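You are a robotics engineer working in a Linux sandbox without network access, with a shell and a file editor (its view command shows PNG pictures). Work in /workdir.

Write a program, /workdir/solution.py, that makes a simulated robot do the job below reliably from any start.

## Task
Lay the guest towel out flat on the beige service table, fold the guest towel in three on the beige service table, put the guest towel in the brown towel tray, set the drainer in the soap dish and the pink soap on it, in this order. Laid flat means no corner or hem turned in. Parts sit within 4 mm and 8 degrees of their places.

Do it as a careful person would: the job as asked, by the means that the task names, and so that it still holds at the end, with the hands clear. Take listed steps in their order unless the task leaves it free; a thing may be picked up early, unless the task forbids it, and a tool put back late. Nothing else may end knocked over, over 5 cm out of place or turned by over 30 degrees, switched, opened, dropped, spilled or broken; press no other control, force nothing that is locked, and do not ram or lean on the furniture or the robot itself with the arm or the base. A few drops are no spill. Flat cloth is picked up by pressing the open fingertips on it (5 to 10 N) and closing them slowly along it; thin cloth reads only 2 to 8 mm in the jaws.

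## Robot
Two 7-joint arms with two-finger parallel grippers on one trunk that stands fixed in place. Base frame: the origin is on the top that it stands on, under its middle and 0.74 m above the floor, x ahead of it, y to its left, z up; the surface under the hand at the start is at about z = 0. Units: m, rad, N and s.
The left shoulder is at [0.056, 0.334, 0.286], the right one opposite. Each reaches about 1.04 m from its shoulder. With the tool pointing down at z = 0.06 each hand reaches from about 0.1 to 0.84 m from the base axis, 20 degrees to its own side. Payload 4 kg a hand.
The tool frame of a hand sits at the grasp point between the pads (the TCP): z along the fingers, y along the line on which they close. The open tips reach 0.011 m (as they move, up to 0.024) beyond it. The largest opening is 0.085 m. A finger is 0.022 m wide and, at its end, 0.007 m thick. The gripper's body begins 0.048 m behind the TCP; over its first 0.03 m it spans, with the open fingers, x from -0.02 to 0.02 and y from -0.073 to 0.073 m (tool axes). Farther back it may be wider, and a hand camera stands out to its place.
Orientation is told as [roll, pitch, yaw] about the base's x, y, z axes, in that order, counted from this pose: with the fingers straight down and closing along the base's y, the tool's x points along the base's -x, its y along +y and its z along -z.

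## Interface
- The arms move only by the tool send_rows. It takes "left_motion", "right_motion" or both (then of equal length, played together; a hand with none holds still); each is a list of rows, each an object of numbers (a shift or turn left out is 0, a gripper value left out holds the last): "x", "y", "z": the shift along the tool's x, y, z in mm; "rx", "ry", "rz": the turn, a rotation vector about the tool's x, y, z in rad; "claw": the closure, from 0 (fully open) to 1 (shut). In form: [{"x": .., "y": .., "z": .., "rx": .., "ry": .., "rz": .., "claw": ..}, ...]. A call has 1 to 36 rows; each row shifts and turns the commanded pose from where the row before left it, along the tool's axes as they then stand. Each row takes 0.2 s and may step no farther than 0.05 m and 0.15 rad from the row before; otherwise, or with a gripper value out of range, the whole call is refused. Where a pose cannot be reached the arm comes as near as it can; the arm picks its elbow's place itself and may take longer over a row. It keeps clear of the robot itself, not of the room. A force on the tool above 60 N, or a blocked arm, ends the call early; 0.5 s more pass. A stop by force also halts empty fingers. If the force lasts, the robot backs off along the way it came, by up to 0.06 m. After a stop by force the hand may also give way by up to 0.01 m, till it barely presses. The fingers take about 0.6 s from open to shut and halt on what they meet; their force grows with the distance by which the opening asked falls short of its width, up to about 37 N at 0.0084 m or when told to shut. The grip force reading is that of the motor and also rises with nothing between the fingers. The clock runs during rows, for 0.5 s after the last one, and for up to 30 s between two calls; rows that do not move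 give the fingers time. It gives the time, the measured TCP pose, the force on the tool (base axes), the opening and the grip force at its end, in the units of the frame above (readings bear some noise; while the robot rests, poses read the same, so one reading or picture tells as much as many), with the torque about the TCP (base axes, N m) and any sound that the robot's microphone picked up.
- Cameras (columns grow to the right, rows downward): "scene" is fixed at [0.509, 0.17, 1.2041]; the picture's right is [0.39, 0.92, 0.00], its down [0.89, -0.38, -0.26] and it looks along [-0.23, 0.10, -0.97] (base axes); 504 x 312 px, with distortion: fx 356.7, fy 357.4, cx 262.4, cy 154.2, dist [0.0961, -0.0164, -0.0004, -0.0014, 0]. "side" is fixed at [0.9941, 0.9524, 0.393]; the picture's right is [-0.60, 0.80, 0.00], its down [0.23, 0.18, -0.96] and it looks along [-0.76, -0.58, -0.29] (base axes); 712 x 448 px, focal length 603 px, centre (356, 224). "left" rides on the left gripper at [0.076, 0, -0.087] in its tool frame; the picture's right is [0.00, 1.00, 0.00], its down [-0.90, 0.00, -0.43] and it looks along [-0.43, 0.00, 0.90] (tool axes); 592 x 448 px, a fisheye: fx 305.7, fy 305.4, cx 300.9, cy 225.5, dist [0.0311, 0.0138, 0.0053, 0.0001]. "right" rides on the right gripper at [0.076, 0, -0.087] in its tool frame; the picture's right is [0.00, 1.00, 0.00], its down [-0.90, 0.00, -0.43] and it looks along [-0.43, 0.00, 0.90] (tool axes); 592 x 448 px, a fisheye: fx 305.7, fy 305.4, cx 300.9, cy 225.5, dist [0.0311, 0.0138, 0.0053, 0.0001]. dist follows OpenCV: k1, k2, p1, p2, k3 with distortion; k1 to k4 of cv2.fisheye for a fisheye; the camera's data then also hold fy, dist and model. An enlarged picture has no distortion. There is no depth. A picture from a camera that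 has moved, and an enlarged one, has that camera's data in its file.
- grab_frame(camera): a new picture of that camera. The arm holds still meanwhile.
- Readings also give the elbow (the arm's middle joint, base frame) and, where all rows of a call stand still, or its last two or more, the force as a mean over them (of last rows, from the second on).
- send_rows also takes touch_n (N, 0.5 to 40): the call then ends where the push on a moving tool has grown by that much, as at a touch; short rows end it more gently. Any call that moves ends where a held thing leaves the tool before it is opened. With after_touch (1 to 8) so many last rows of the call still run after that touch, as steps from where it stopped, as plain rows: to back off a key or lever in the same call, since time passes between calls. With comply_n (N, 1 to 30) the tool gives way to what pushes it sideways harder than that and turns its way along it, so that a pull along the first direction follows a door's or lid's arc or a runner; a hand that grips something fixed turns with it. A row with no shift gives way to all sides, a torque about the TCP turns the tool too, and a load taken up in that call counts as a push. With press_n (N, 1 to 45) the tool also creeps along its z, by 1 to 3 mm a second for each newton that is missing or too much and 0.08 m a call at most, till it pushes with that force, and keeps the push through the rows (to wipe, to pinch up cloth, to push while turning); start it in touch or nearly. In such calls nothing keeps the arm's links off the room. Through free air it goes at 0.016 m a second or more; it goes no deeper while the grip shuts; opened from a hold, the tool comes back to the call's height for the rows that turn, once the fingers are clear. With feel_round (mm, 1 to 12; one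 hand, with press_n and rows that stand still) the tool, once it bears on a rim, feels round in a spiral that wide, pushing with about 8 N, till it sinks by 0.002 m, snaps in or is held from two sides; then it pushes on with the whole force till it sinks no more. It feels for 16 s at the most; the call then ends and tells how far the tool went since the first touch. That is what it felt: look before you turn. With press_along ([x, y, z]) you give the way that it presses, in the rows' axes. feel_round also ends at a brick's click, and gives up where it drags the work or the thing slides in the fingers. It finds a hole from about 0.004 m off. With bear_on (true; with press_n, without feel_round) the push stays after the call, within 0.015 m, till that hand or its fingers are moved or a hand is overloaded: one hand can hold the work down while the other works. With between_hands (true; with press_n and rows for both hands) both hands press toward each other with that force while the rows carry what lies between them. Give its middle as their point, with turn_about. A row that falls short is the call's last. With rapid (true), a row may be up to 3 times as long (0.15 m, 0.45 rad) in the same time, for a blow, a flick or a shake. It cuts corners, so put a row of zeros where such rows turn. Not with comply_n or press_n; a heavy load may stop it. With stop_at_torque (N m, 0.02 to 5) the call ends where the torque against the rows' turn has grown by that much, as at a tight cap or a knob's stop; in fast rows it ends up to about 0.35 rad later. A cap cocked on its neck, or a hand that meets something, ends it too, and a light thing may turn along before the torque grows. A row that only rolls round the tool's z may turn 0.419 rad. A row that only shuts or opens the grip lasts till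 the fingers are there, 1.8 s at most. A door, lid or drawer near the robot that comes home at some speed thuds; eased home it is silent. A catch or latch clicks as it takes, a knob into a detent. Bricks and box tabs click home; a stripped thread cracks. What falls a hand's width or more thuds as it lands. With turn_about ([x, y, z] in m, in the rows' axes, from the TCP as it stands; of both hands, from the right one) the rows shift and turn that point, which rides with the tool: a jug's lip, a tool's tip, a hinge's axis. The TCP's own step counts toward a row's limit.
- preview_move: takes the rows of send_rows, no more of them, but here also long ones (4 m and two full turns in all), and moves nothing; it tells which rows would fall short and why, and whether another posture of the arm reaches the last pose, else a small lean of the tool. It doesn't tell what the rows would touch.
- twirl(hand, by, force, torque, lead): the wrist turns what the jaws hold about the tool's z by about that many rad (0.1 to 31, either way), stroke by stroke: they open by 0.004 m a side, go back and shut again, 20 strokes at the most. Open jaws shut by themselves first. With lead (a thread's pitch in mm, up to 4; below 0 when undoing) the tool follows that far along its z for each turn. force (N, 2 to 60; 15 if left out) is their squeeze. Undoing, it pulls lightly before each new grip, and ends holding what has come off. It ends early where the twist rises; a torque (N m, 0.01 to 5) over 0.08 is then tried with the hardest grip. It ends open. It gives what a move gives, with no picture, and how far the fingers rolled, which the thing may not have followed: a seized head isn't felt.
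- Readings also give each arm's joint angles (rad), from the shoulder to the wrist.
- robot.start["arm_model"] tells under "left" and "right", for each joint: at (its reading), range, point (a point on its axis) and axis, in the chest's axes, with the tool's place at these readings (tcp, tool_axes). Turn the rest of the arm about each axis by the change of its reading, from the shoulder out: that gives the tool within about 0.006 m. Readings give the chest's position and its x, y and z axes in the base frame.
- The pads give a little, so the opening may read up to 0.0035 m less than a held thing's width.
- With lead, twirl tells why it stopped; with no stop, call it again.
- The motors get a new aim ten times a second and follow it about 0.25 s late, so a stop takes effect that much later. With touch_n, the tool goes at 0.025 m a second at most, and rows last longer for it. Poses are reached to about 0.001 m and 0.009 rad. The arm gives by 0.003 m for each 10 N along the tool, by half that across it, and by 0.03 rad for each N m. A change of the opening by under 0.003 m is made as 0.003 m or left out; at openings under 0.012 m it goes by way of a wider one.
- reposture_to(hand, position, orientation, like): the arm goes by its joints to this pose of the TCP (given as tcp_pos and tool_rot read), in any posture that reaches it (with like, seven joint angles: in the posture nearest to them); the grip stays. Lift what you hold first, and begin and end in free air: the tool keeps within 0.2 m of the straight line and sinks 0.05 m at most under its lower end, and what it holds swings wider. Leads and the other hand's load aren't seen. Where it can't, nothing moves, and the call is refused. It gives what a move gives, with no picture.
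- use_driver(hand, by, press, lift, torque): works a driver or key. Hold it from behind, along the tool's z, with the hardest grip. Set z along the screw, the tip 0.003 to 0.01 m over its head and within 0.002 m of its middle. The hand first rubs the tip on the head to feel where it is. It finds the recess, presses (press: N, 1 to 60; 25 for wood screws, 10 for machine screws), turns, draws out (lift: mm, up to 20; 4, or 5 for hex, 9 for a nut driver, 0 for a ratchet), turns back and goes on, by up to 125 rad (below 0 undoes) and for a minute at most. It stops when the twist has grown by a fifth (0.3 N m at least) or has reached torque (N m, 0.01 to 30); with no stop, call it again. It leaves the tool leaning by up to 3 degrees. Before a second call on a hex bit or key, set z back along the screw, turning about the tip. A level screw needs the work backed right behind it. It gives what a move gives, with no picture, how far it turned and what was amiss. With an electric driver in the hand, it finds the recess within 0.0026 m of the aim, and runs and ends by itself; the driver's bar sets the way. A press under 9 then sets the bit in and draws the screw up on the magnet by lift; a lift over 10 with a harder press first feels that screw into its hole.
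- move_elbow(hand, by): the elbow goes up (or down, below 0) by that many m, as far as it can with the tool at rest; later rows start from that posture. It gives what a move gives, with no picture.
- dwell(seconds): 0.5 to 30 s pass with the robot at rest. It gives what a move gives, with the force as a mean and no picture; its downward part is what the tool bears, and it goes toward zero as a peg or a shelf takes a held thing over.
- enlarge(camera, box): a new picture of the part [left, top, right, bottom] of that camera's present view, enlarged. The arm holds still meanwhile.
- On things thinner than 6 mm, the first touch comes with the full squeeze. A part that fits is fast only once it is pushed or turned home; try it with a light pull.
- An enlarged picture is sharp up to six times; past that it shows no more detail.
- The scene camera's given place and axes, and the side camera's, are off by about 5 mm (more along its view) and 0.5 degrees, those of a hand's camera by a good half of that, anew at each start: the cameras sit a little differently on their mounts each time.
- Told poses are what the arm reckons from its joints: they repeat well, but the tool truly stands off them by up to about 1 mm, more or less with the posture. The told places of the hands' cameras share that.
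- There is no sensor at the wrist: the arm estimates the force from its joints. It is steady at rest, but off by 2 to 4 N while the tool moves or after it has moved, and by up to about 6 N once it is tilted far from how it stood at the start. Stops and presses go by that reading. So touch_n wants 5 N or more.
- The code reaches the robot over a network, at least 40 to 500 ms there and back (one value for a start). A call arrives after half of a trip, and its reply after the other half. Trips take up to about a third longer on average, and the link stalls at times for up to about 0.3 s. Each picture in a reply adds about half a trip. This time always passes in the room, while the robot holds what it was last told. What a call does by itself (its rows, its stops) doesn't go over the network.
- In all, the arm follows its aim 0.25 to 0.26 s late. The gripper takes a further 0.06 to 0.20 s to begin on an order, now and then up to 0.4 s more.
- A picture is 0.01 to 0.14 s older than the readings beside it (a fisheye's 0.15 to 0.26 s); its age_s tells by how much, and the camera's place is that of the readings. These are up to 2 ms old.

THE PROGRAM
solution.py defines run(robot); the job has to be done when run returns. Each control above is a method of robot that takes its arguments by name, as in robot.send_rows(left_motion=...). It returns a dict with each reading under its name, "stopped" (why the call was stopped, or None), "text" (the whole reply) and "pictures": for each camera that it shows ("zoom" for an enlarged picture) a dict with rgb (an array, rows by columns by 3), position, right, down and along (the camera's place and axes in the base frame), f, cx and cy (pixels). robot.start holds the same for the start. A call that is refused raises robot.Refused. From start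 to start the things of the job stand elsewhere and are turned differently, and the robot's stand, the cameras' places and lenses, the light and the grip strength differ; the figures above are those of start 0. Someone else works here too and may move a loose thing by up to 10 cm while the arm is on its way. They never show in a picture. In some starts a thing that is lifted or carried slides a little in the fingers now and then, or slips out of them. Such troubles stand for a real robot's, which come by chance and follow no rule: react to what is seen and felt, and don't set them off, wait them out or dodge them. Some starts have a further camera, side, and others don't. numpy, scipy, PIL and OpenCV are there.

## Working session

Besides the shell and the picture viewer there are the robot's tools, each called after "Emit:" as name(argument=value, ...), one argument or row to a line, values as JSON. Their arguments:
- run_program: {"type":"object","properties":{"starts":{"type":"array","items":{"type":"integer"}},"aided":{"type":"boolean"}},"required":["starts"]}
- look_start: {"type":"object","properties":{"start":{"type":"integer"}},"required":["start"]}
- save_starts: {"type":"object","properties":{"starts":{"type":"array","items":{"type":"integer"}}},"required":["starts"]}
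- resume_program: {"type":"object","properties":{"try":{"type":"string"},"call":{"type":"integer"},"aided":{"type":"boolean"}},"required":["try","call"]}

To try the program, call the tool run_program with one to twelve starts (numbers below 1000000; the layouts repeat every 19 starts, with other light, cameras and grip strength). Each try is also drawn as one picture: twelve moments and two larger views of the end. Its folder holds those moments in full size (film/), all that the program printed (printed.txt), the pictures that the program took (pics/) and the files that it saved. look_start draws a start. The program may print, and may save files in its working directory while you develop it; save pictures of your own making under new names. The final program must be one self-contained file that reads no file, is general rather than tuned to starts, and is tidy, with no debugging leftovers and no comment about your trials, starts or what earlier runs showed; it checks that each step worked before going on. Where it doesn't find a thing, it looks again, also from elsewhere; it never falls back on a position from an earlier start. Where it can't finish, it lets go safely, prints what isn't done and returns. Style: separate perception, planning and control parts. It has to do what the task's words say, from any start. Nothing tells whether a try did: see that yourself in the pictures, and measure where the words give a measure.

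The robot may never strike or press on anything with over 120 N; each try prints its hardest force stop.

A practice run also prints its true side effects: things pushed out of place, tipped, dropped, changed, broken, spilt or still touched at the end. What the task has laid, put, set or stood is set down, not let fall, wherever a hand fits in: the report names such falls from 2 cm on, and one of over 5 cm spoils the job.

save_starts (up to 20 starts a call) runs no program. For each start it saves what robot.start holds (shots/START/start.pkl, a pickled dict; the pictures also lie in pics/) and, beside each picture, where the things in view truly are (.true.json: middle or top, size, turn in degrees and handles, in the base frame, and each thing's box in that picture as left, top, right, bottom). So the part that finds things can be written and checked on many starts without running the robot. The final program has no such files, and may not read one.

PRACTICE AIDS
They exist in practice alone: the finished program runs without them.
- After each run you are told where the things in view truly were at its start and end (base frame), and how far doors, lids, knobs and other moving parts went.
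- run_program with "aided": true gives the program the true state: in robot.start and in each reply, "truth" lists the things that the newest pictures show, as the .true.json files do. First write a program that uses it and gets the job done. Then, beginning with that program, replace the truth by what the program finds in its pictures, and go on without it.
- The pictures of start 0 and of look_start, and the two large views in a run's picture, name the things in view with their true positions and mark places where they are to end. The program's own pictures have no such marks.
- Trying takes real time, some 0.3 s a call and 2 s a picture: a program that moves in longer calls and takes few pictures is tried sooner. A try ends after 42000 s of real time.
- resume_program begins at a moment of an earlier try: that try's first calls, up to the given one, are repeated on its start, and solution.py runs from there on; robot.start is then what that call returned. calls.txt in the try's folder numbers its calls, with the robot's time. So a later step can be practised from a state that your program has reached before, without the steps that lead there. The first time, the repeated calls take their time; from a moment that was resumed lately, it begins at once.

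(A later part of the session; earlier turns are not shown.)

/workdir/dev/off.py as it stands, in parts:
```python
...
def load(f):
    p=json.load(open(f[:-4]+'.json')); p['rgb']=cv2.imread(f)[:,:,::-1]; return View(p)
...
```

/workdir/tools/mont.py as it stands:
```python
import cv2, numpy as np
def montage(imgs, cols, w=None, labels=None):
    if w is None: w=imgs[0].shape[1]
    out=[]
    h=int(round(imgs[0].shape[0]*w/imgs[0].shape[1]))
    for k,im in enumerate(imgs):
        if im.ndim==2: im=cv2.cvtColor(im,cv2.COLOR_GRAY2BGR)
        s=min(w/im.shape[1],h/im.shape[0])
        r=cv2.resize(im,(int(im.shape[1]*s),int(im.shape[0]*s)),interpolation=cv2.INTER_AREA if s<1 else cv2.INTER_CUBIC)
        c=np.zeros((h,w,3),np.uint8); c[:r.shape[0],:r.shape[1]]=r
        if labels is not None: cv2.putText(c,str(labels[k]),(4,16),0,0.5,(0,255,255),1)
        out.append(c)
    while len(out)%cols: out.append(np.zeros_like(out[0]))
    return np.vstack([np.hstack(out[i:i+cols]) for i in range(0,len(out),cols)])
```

View /workdir/view/m.jpg

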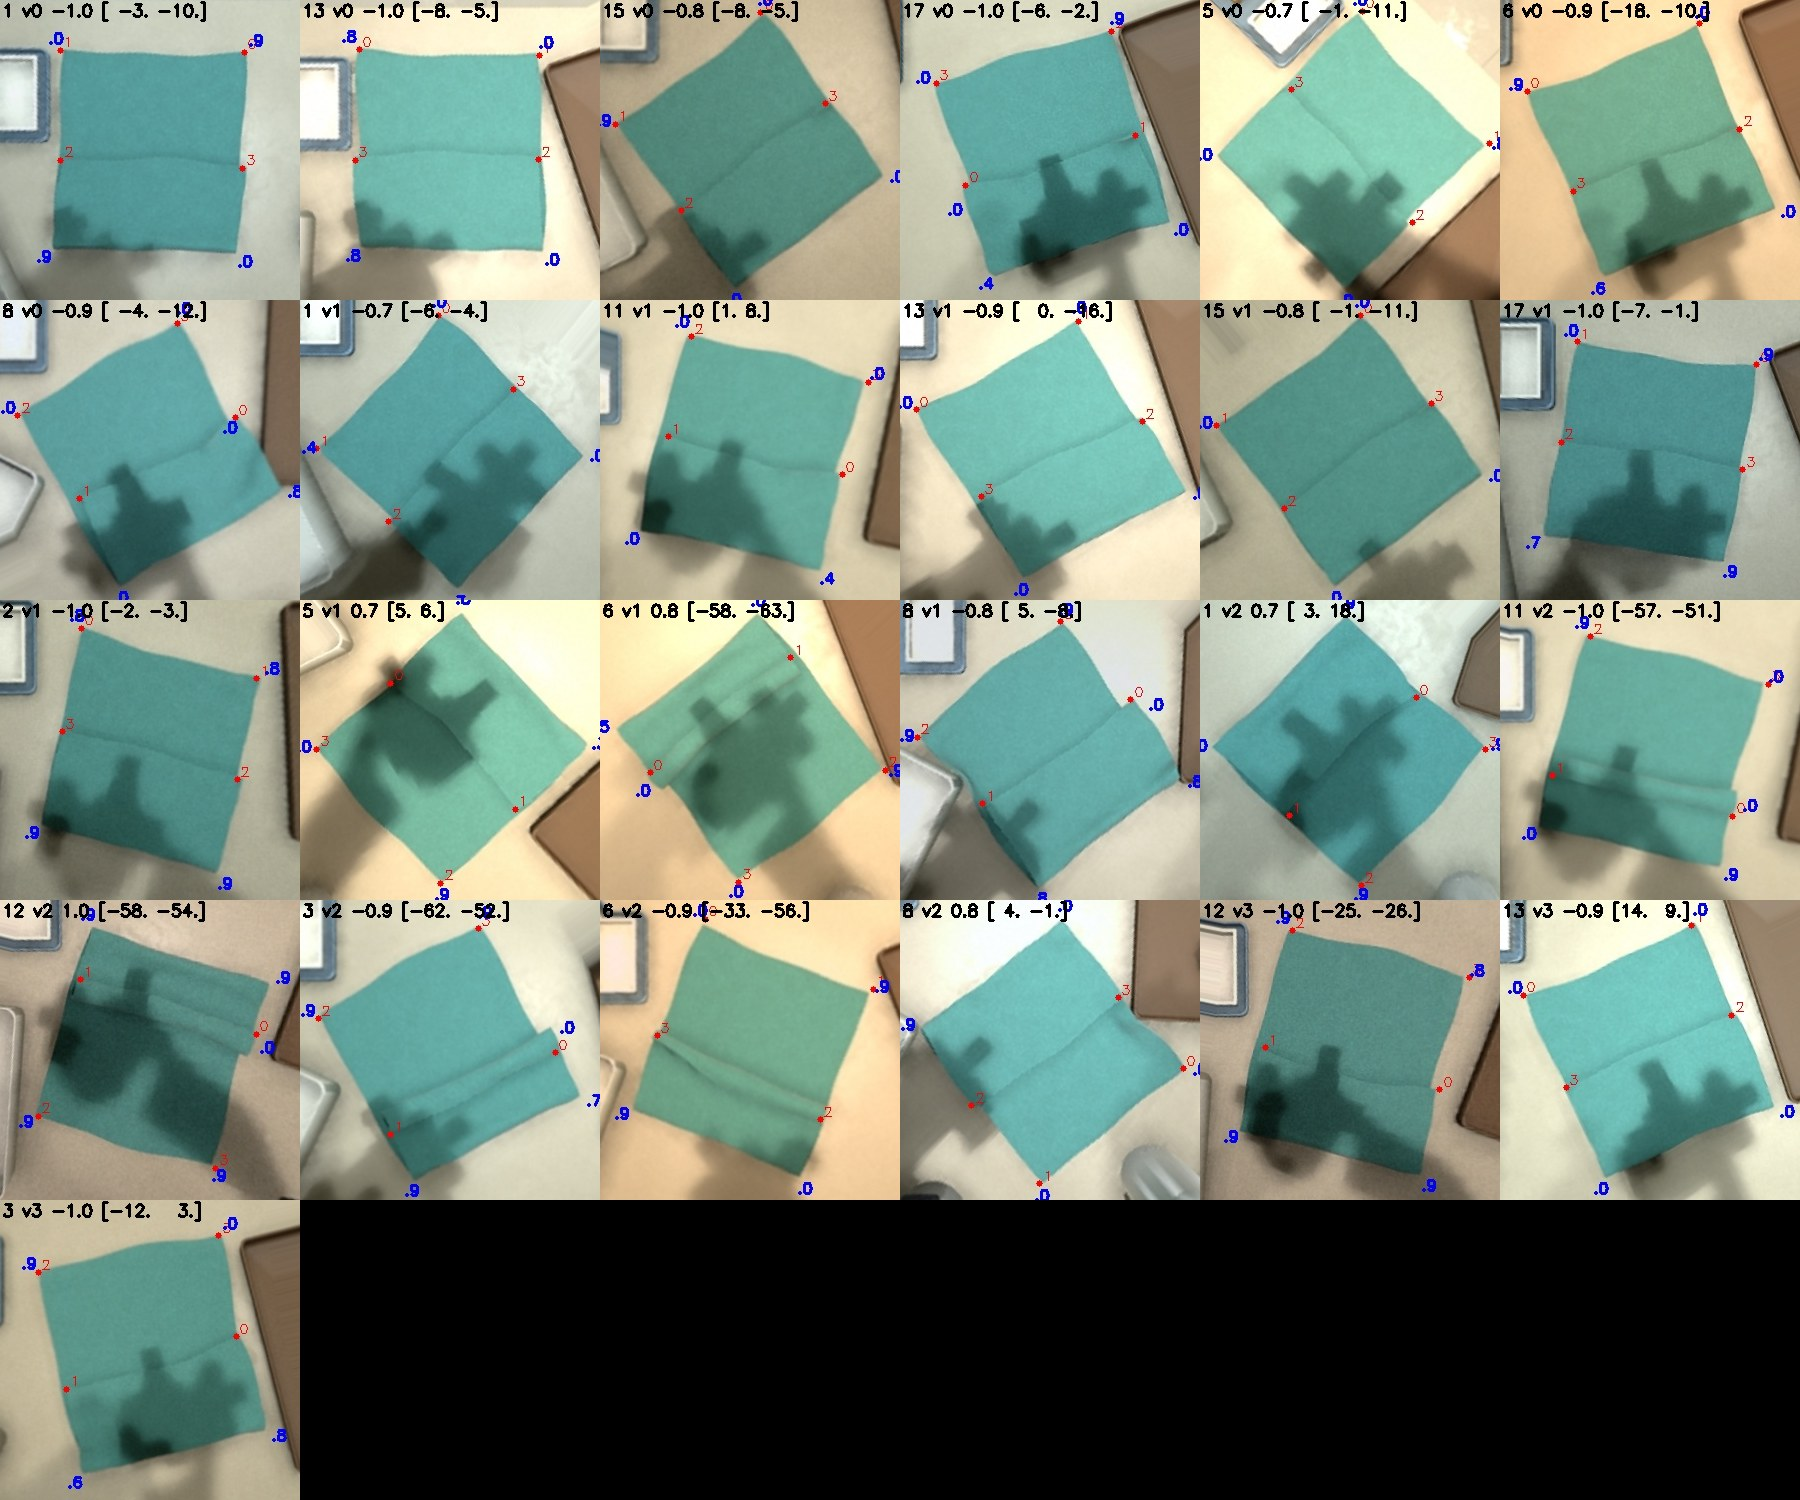

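```bash
cd /workdir && ls runs/014_*/side_*a.jpg; python3 - <<'EOF'
import sys,glob; sys.path.insert(0,'tools')
from mont import *
F=[]
for a in sorted(glob.glob('runs/014_*/side_[012]_*a.jpg'),key=lambda f:f.split('side_')[1][0]):
    F+=[a,a[:-5]+'b.jpg',a[:-5]+'c.jpg']
F=F[:42]
cv2.imwrite('view/m.jpg',montage([cv2.imread(f) for f in F],6,300,[f[14:] for f in F]),[1,88])
EOF
```

```text
runs/014_start1/side_0_076a.jpg
runs/014_start1/side_1_109a.jpg
runs/014_start1/side_2_143a.jpg
runs/014_start11/side_1_087a.jpg
runs/014_start11/side_2_121a.jpg
runs/014_start12/side_2_059a.jpg
runs/014_start12/side_3_141a.jpg
runs/014_start13/side_0_140a.jpg
runs/014_start13/side_1_255a.jpg
runs/014_start13/side_3_059a.jpg
runs/014_start13/side_4_092a.jpg
runs/014_start15/side_0_132a.jpg
runs/014_start15/side_1_165a.jpg
runs/014_start17/side_0_110a.jpg
runs/014_start17/side_1_187a.jpg
runs/014_start2/side_1_092a.jpg
runs/014_start3/side_2_069a.jpg
runs/014_start3/side_3_102a.jpg
runs/014_start5/side_0_124a.jpg
runs/014_start5/side_1_158a.jpg
runs/014_start5/side_4_060a.jpg
runs/014_start6/side_0_077a.jpg
runs/014_start6/side_1_111a.jpg
runs/014_start6/side_2_159a.jpg
runs/014_start8/side_0_059a.jpg
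runs/014_start8/side_1_093a.jpg
runs/014_start8/side_2_142a.jpg
```

View /workdir/view/m.jpg

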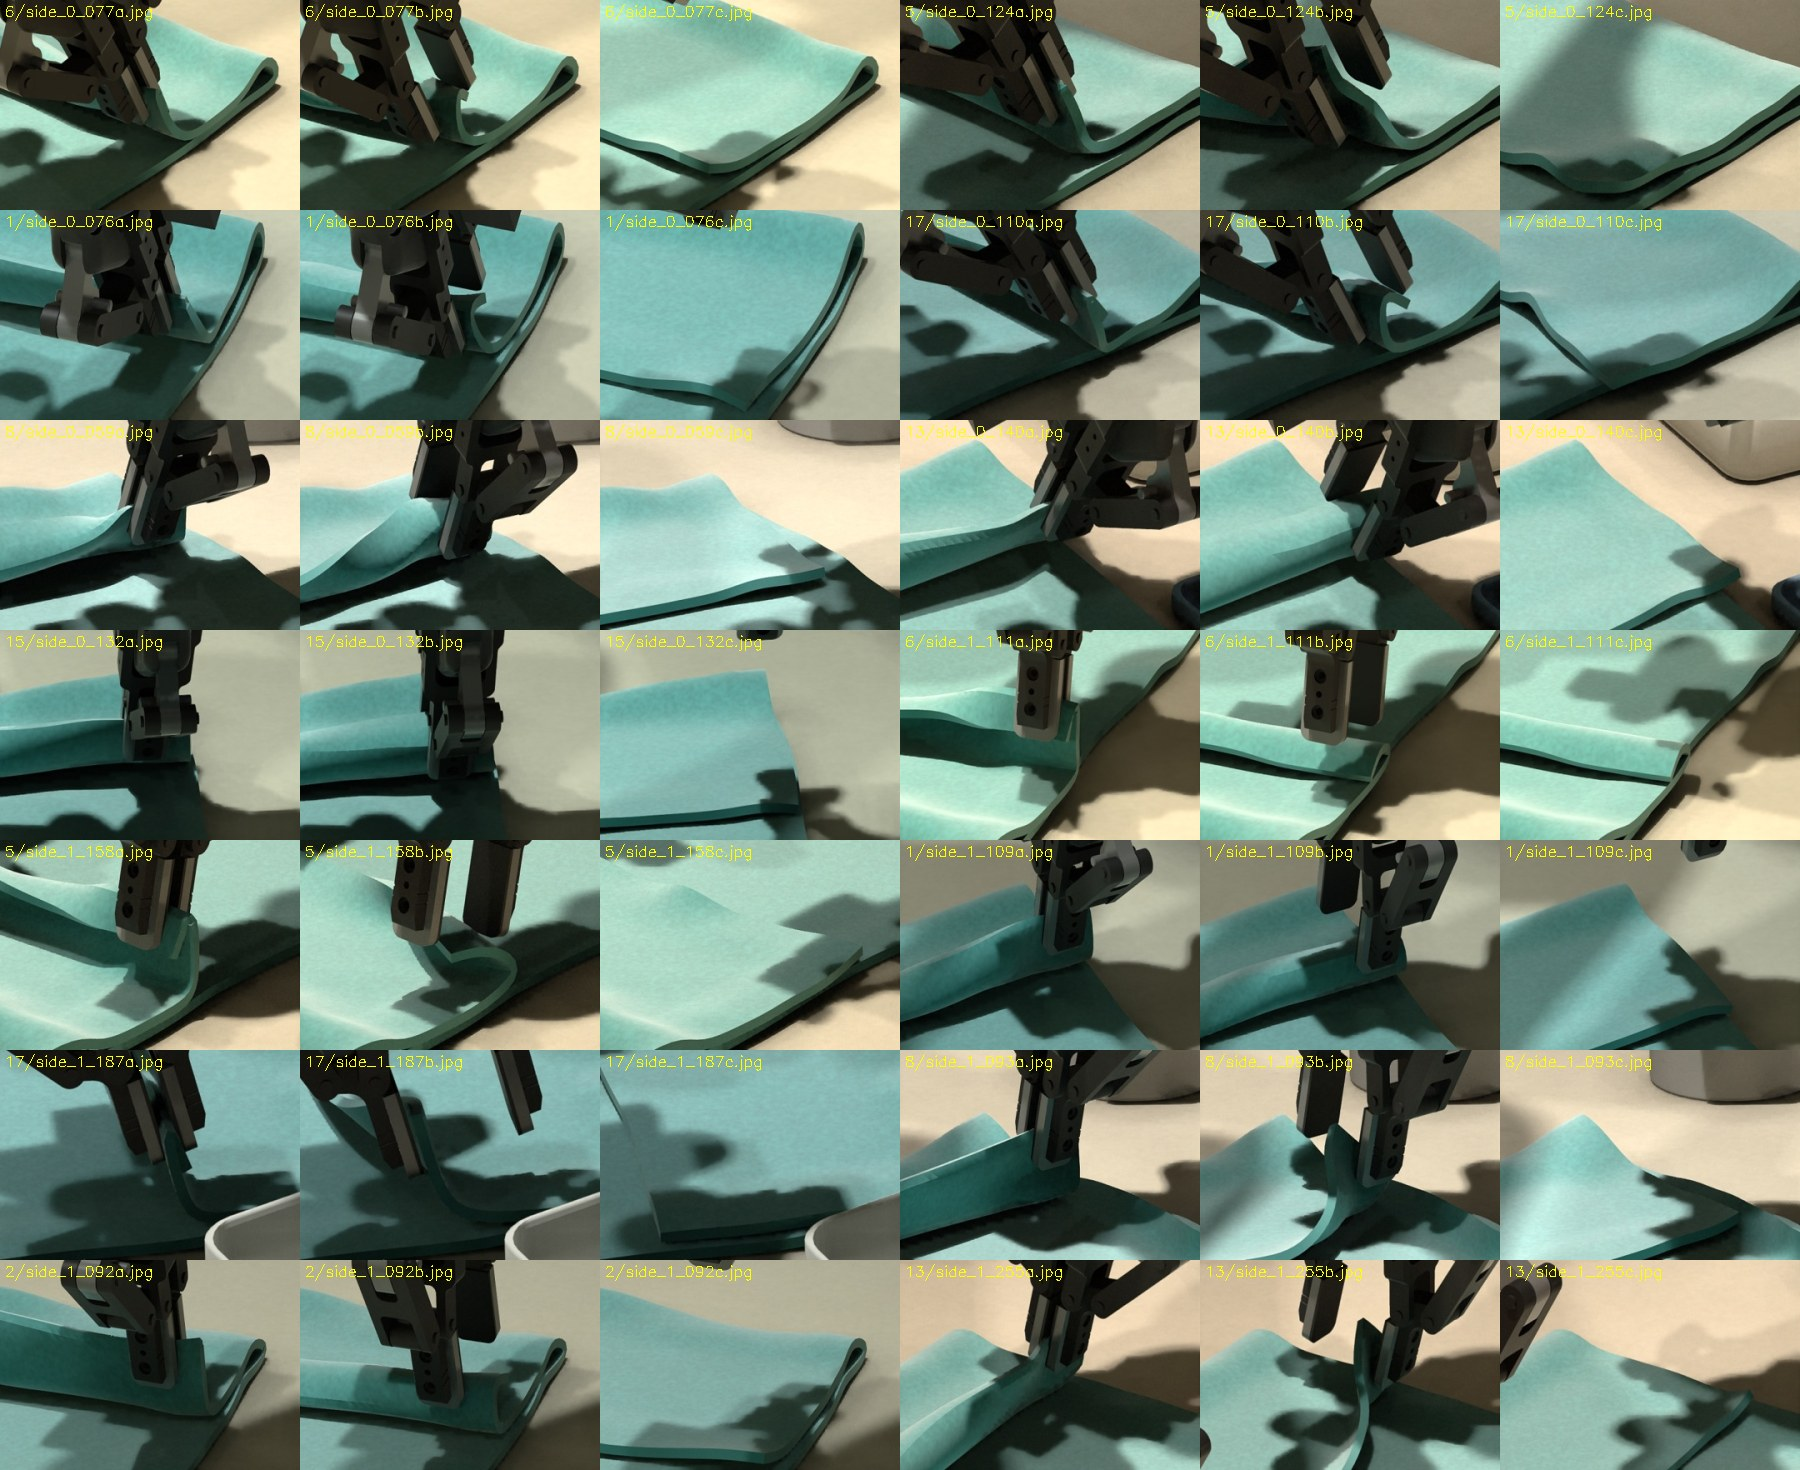

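```bash
cd /workdir && python3 - <<'EOF'
import sys,glob; sys.path.insert(0,'tools')
from mont import *
F=[]
for s,a in ((4,0),(8,-7),(11,-7),(2,-8)):
    L=sorted(glob.glob(f'runs/014_start{s}/top_*.jpg')); F+=L[a:][:7]
cv2.imwrite('view/m.jpg',montage([cv2.imread(f) for f in F],7,280),[1,88])
EOF
grep -v '!!' runs/014_start4/log.txt | cut -c1-230 | grep -v release
```

```text
[5] t=18.3 wall=62 area 0.0323 box 0.273x0.142 open 0.27 top 0.062 sides [0.105 0.208 0.127 0.247] cz [0.007 0.007 0.024 0.048] 
     plan cpu 0.7 corner dist [0.08] {'l': (array([0.37 , 0.211, 0.005, 1.85 , 0.   , 0.   ]), array([ 0.19 , -0.178,  0.035,  1.833,  0.   ,  0.   ]))}
     pinch [9] touch z 0.0128 dt 2.4 [(0.016, 0.0164, 27.0)]
     lifted [(0.0151, 24.1)]
[16] t=41.5 wall=401 area 0.0430 box 0.261x0.221 open 0.35 top 0.064 sides [0.12  0.113 0.111 0.085] cz [0.022 0.009 0.003 0.005] 
     plan cpu 3.1 corner dist [0.028, 0.146] {'r': (array([ 0.33 , -0.071,  0.005,  3.485,  0.   ,  0.   ]), array([ 0.543, -0.138,  0.012,  2.094,  0.   ,  0.   ])), 'l': (array([ 0.117, -0.148,  0.005,  0.343,  0.   ,  0.   ]), 
     pinch [23] touch z 0.0008 0.0021 dt 6.6 [(0.0032, 0.0073, 7.2), (0.0055, 0.0075, 19.4)]
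     tighten dt 0.7 [(0.0073, 7.2), (0.0075, 19.7)]
     lifted [(0.0065, 4.6), (0.0068, 17.2)]
     pull [27] 0.227 -> 0.237 stopped in row 3 (left hand): the force on the tool changed by as much as was asked; the commanded pose now lies on the row's line, as far along as the tool got [(0.0065, [2.5, -1.3, -0.4]), (0.0065, 
[33] t=83.5 wall=912 area 0.0638 box 0.309x0.288 open 0.54 top 0.043 sides [0.258 0.121 0.229 0.222] cz [0.003 0.008 0.003 0.004] 
     plan cpu 0.5 corner dist [0.027, 0.023] {'r': (array([ 0.392, -0.168,  0.005,  3.656,  0.   ,  0.   ]), array([ 0.62 , -0.193,  0.012,  4.712,  0.   ,  0.   ])), 'l': (array([ 0.561, -0.081,  0.005,  3.772,  0.   ,  0.   ]), 
     pinch [40] touch z 0.0002 0.0001 dt 6.3 [(0.0026, 0.0075, 5.7), (0.003, 0.0047, 26.9)]
     tighten dt 0.8 [(0.0075, 6.4), (0.0047, 26.7)]
     lifted [(0.0065, 3.2), (0.0047, 27.0)]
     pull [44] 0.193 -> 0.29 stopped in row 11 (right hand): the held thing left the tool; the commanded pose is now the measured one [(0.0044, [1.4, -0.7, 0.1]), (0.0, [1.0, 1.4, 2.5])]
[51] t=130.9 wall=1473 area 0.0483 box 0.520x0.149 open 0.42 top 0.041 sides [0.167 0.316 0.25  0.24 ] cz [0.003 0.003 0.017 0.026] 
     plan cpu 0.8 corner dist [0.021, 0.067] {'l': (array([ 0.119, -0.106,  0.005,  3.086,  0.   ,  0.   ]), array([ 0.066, -0.127,  0.012,  2.094,  0.   ,  0.   ])), 'r': (array([ 0.348, -0.149,  0.005,  2.855,  0.   ,  0.   ]), 
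     pinch [58] touch z -0.0016 0.0108 dt 6.3 [(-0.0001, 0.0081, 3.6), (0.0134, 0.0068, 20.0)]
     tighten dt 0.8 [(0.0081, 3.7), (0.0068, 20.1)]
     lifted [(0.0083, 4.0), (0.0065, 18.7)]
     pull [62] 0.237 -> 0.302 stopped in row 7 (left hand): the held thing left the tool; the commanded pose is now the measured one [(0.0, [3.3, 0.6, -0.6]), (0.0065, [2.5, 2.6, 0.3])]
[69] t=176.8 wall=1995 area 0.0404 box 0.334x0.166 open 0.35 top 0.058 sides [0.062 0.106 0.117 0.262] cz [0.042 0.003 0.003 0.005] 
     no plan [array([0.392, 0.005]), array([ 0.342, -0.139])]
     plan cpu 1.1 corner dist [0.066, 0.04] {'r': (array([ 0.342, -0.139,  0.005,  3.673,  0.   ,  0.   ]), array([ 0.197, -0.309,  0.012,  3.665, -0.433, -0.25 ])), 'l': (array([ 0.61 , -0.048,  0.005,  2.796,  0.   ,  0.   ]), a
     pinch [76] touch z 0.0032 -0.0036 dt 2.6 [(0.0048, 0.0052, 26.9), (-0.0001, 0.0081, 26.2)]
     lifted [(0.0047, 26.4), (0.0081, 25.9)]
     pull [79] 0.283 -> 0.373 stopped in row 12 (left hand): the force on the tool changed by as much as was asked; the commanded pose now lies on the row's line, as far along as the tool got [(0.0057, [-3.5, -3.1, -1.9]), (0.0047
[85] t=211.9 wall=2368 area 0.0727 box 0.433x0.218 open 0.61 top 0.046 sides [0.065 0.409 0.185 0.302] cz [0.008 0.003 0.003 0.003] 
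     plan cpu 1.4 corner dist [0.028, 0.006] {'l': (array([0.476, 0.002, 0.005, 3.644, 0.   , 0.   ]), array([0.463, 0.092, 0.012, 3.665, 0.   , 0.   ])), 'r': (array([ 0.133, -0.177,  0.005,  4.002, -0.261, -0.303]), array([ 0.10
     pinch [92] touch z 0.0005 0.0031 dt 6.5 [(0.0031, 0.0081, 7.3), (0.0058, 0.0081, 8.0)]
     tighten dt 0.8 [(0.0081, 7.0), (0.0081, 8.2)]
     lifted [(0.0073, 5.8), (0.0073, 5.8)]
     pull [96] 0.384 -> 0.432 stopped in row 6 (left hand): the held thing left the tool; the commanded pose is now the measured one [(0.0, [0.1, -1.9, -1.7]), (0.0073, [2.7, -0.7, -1.1])]
[105] t=253.4 wall=2724 area 0.0221 box 0.178x0.160 open 0.18 top 0.096 sides [0.109 0.045 0.064 0.146] cz [0.003 0.053 0.008 0.006] 
     no plan [array([ 0.323, -0.339])]
     no plan [array([ 0.299, -0.406])]
     no plan [array([ 0.265, -0.418])]
     no plan [array([ 0.183, -0.355])]
     plan cpu 0.7 corner dist [0.026] {'l': (array([ 0.267, -0.273,  0.005,  2.334,  0.   ,  0.   ]), array([ 0.13 , -0.098,  0.02 ,  1.571,  0.   ,  0.   ]))}
     pinch [110] touch z 0.0159 dt 2.6 [(0.0164, 0.0104, 24.7)]
     lifted [(0.0081, 16.7)]
```

View /workdir/view/m.jpg

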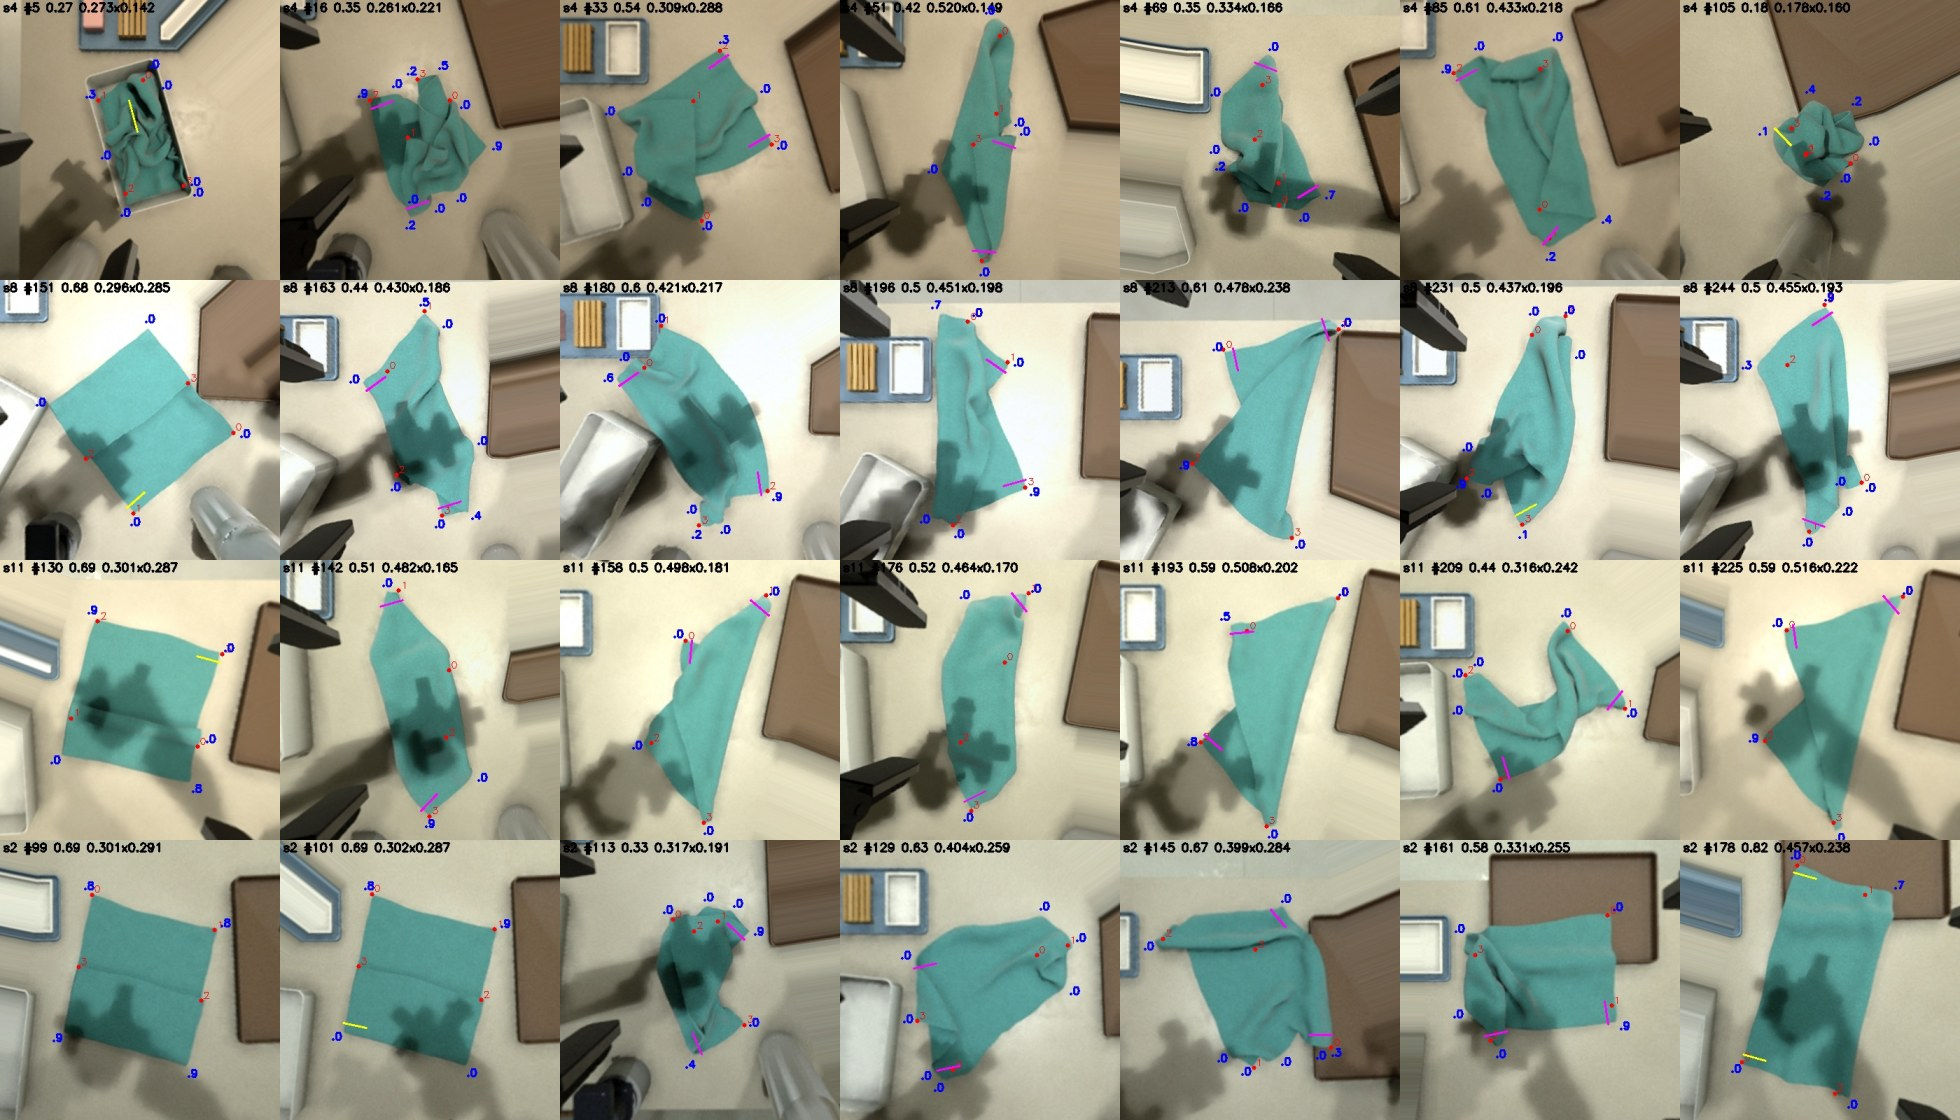

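```bash
cd /workdir && ls runs/014_start1/pics | head -8; ls shots; python3 - <<'EOF'
import sys,glob; sys.path.insert(0,'tools')
from mont import *
F={}
for d in sorted(glob.glob('runs/013_*'))+sorted(glob.glob('runs/014_*')):
    L=[f for f in sorted(glob.glob(d+'/pics/*scene.png')) if '000_' not in f]
    F[int(d.split('start')[-1])]=L[0]
F[0]='start0/pics/000_scene.png'
K=sorted(F); print(K)
cv2.imwrite('view/m.jpg',montage([cv2.imread(F[k]) for k in K],4,480,K),[1,90])
EOF
```

```text
000_left.json
000_left.png
000_right.json
000_right.png
000_scene.json
000_scene.png
000_side.json
000_side.png
0
1
10
11
12
13
14
15
16
17
18
2
3
4
5
6
7
8
9
[0, 1, 2, 3, 4, 5, 6, 7, 8, 9, 10, 11, 12, 13, 14, 15, 16, 17, 18]
```

View /workdir/view/m.jpg

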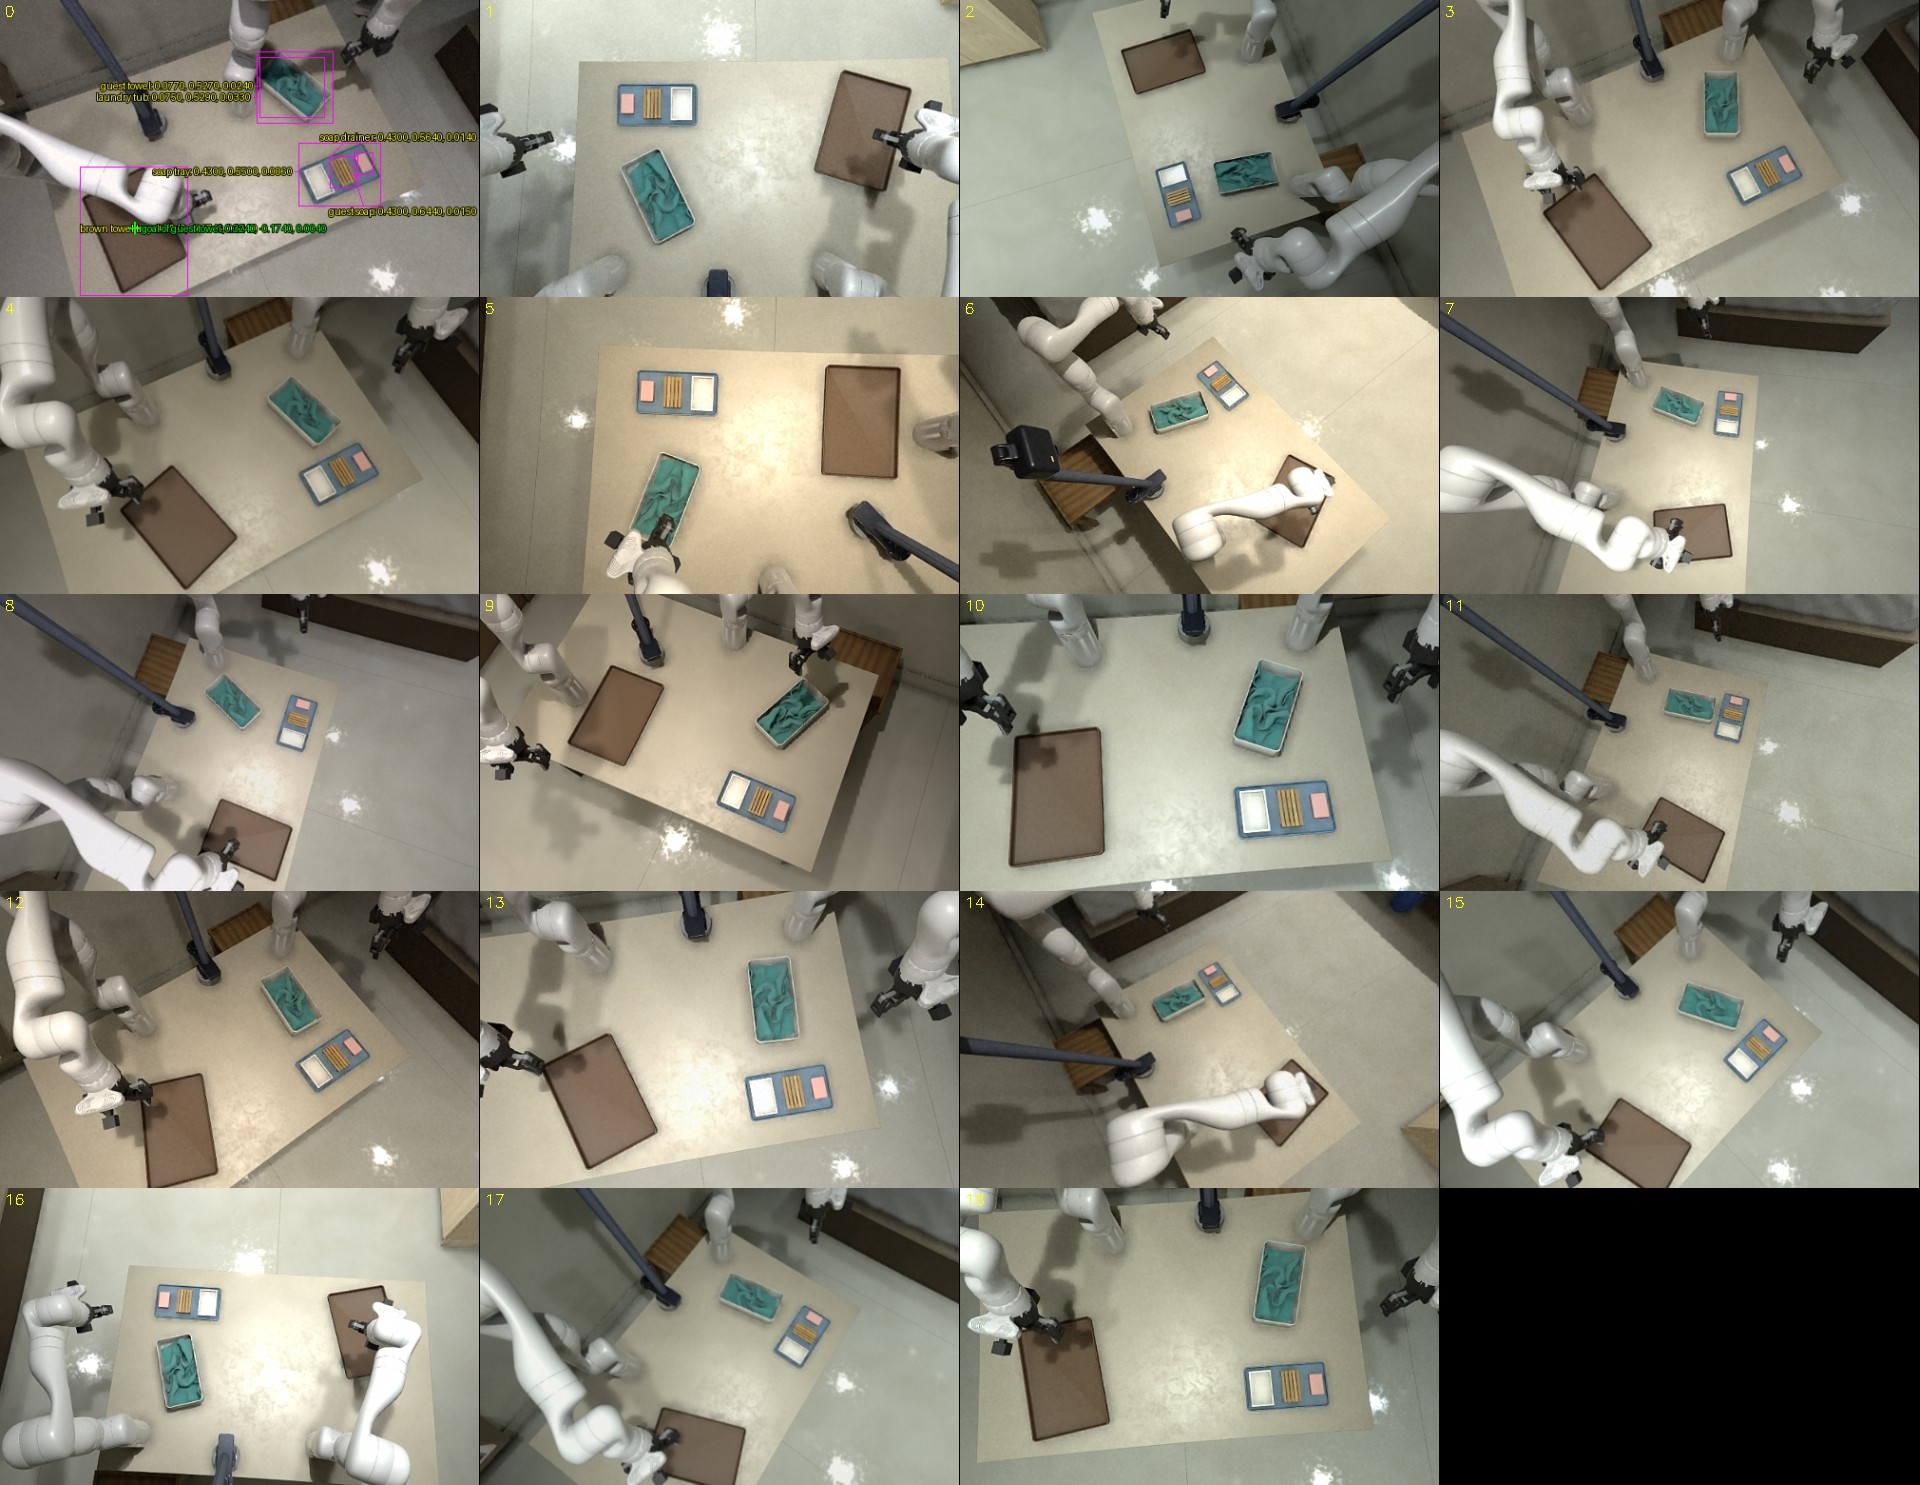

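```bash
cd /workdir && python3 - <<'EOF'
import pickle,json,glob
s=pickle.load(open('shots/1/start.pkl','rb'))
print(s['arm_model']['left']['range'])
for t in json.load(open(glob.glob('shots/1/pics/*scene.true.json')[0]))['things']: print(t)
for k in range(19):
    s=pickle.load(open(f'shots/{k}/start.pkl','rb')); print(k,list(s['pictures']),end=' | ')
EOF
```

```text
[[-3.05433, 3.05433], [-2.19911, 2.19911], [-3.05433, 3.05433], [0.03491, 2.53073], [-3.05433, 3.05433], [-2.04204, 2.04204], [-3.05433, 3.05433]]
{'name': 'guest towel', 'centre': [0.288, 0.183, 0.024], 'corners': [[0.35, 0.286, 0.007], [0.154, 0.185, 0.031], [0.203, 0.074, 0.048], [0.418, 0.199, 0.023]], 'top_z': 0.062, 'own_corners': [[0.411, 0.2, 0.007], [0.35, 0.286, 0.007], [0.164, 0.192, 0.024], [0.203, 0.074, 0.048]], 'lies_open': 0.27, 'box': [156, 160, 225, 251]}
{'name': 'beige service table', 'top': [0.33, -0.15, 0.0], 'size': [1.2, 0.78], 'yaw': 90.0}
{'name': 'towel tray', 'top': [0.489, -0.467, 0.004], 'size': [0.222, 0.342], 'yaw': 72.0}
{'name': 'soap drainer', 'centre': [0.58, 0.214, 0.014], 'size': [0.097, 0.057, 0.02], 'yaw': 180.0, 'tilt': 0, 'foot_top_z': [0.004, 0.024], 'box': [171, 93, 192, 125]}
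{'name': 'guest soap', 'centre': [0.58, 0.294, 0.015], 'size': [0.066, 0.042, 0.022], 'yaw': 180.0, 'tilt': 0, 'foot_top_z': [0.004, 0.026], 'box': [148, 98, 163, 120]}
{'name': 'laundry tub', 'centre': [0.287, 0.185, 0.033], 'size': [0.135, 0.26, 0.065], 'yaw': 117.0, 'tilt': 0, 'foot_top_z': [0.0, 0.065], 'box': [147, 156, 228, 256]}
{'name': 'soap dish', 'centre': [0.58, 0.12, 0.012], 'size': [0.11, 0.07, 0.016], 'yaw': 180.0, 'tilt': 0, 'foot_top_z': [0.004, 0.02], 'box': [201, 91, 224, 127]}
{'name': 'soap tray', 'centre': [0.58, 0.2, 0.006], 'size': [0.26, 0.14, 0.012], 'yaw': 90.0, 'tilt': 0, 'foot_top_z': [0.0, 0.012], 'box': [143, 87, 229, 133]}
0 ['scene', 'right', 'left', 'side'] | 1 ['scene', 'right', 'left', 'side'] | 2 ['scene', 'right', 'left', 'side'] | 3 ['scene', 'right', 'left', 'side'] | 4 ['scene', 'right', 'left', 'side'] | 5 ['scene', 'right', 'left', 'side'] | 6 ['scene', 'right', 'left', 'side'] | 7 ['scene', 'right', 'left', 'side'] | 8 ['scene', 'right', 'left', 'side'] | 9 ['scene', 'right', 'left', 'side'] | 10 ['scene', 'right', 'left', 'side'] | 11 ['scene', 'right', 'left', 'side'] | 12 ['scene', 'right', 'left', 'side'] | 13 ['scene', 'right', 'left', 'side'] | 14 ['scene', 'right', 'left', 'side'] | 15 ['scene', 'right', 'left', 'side'] | 16 ['scene', 'right', 'left', 'side'] | 17 ['scene', 'right', 'left', 'side'] | 18 ['scene', 'right', 'left', 'side'] | 
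```

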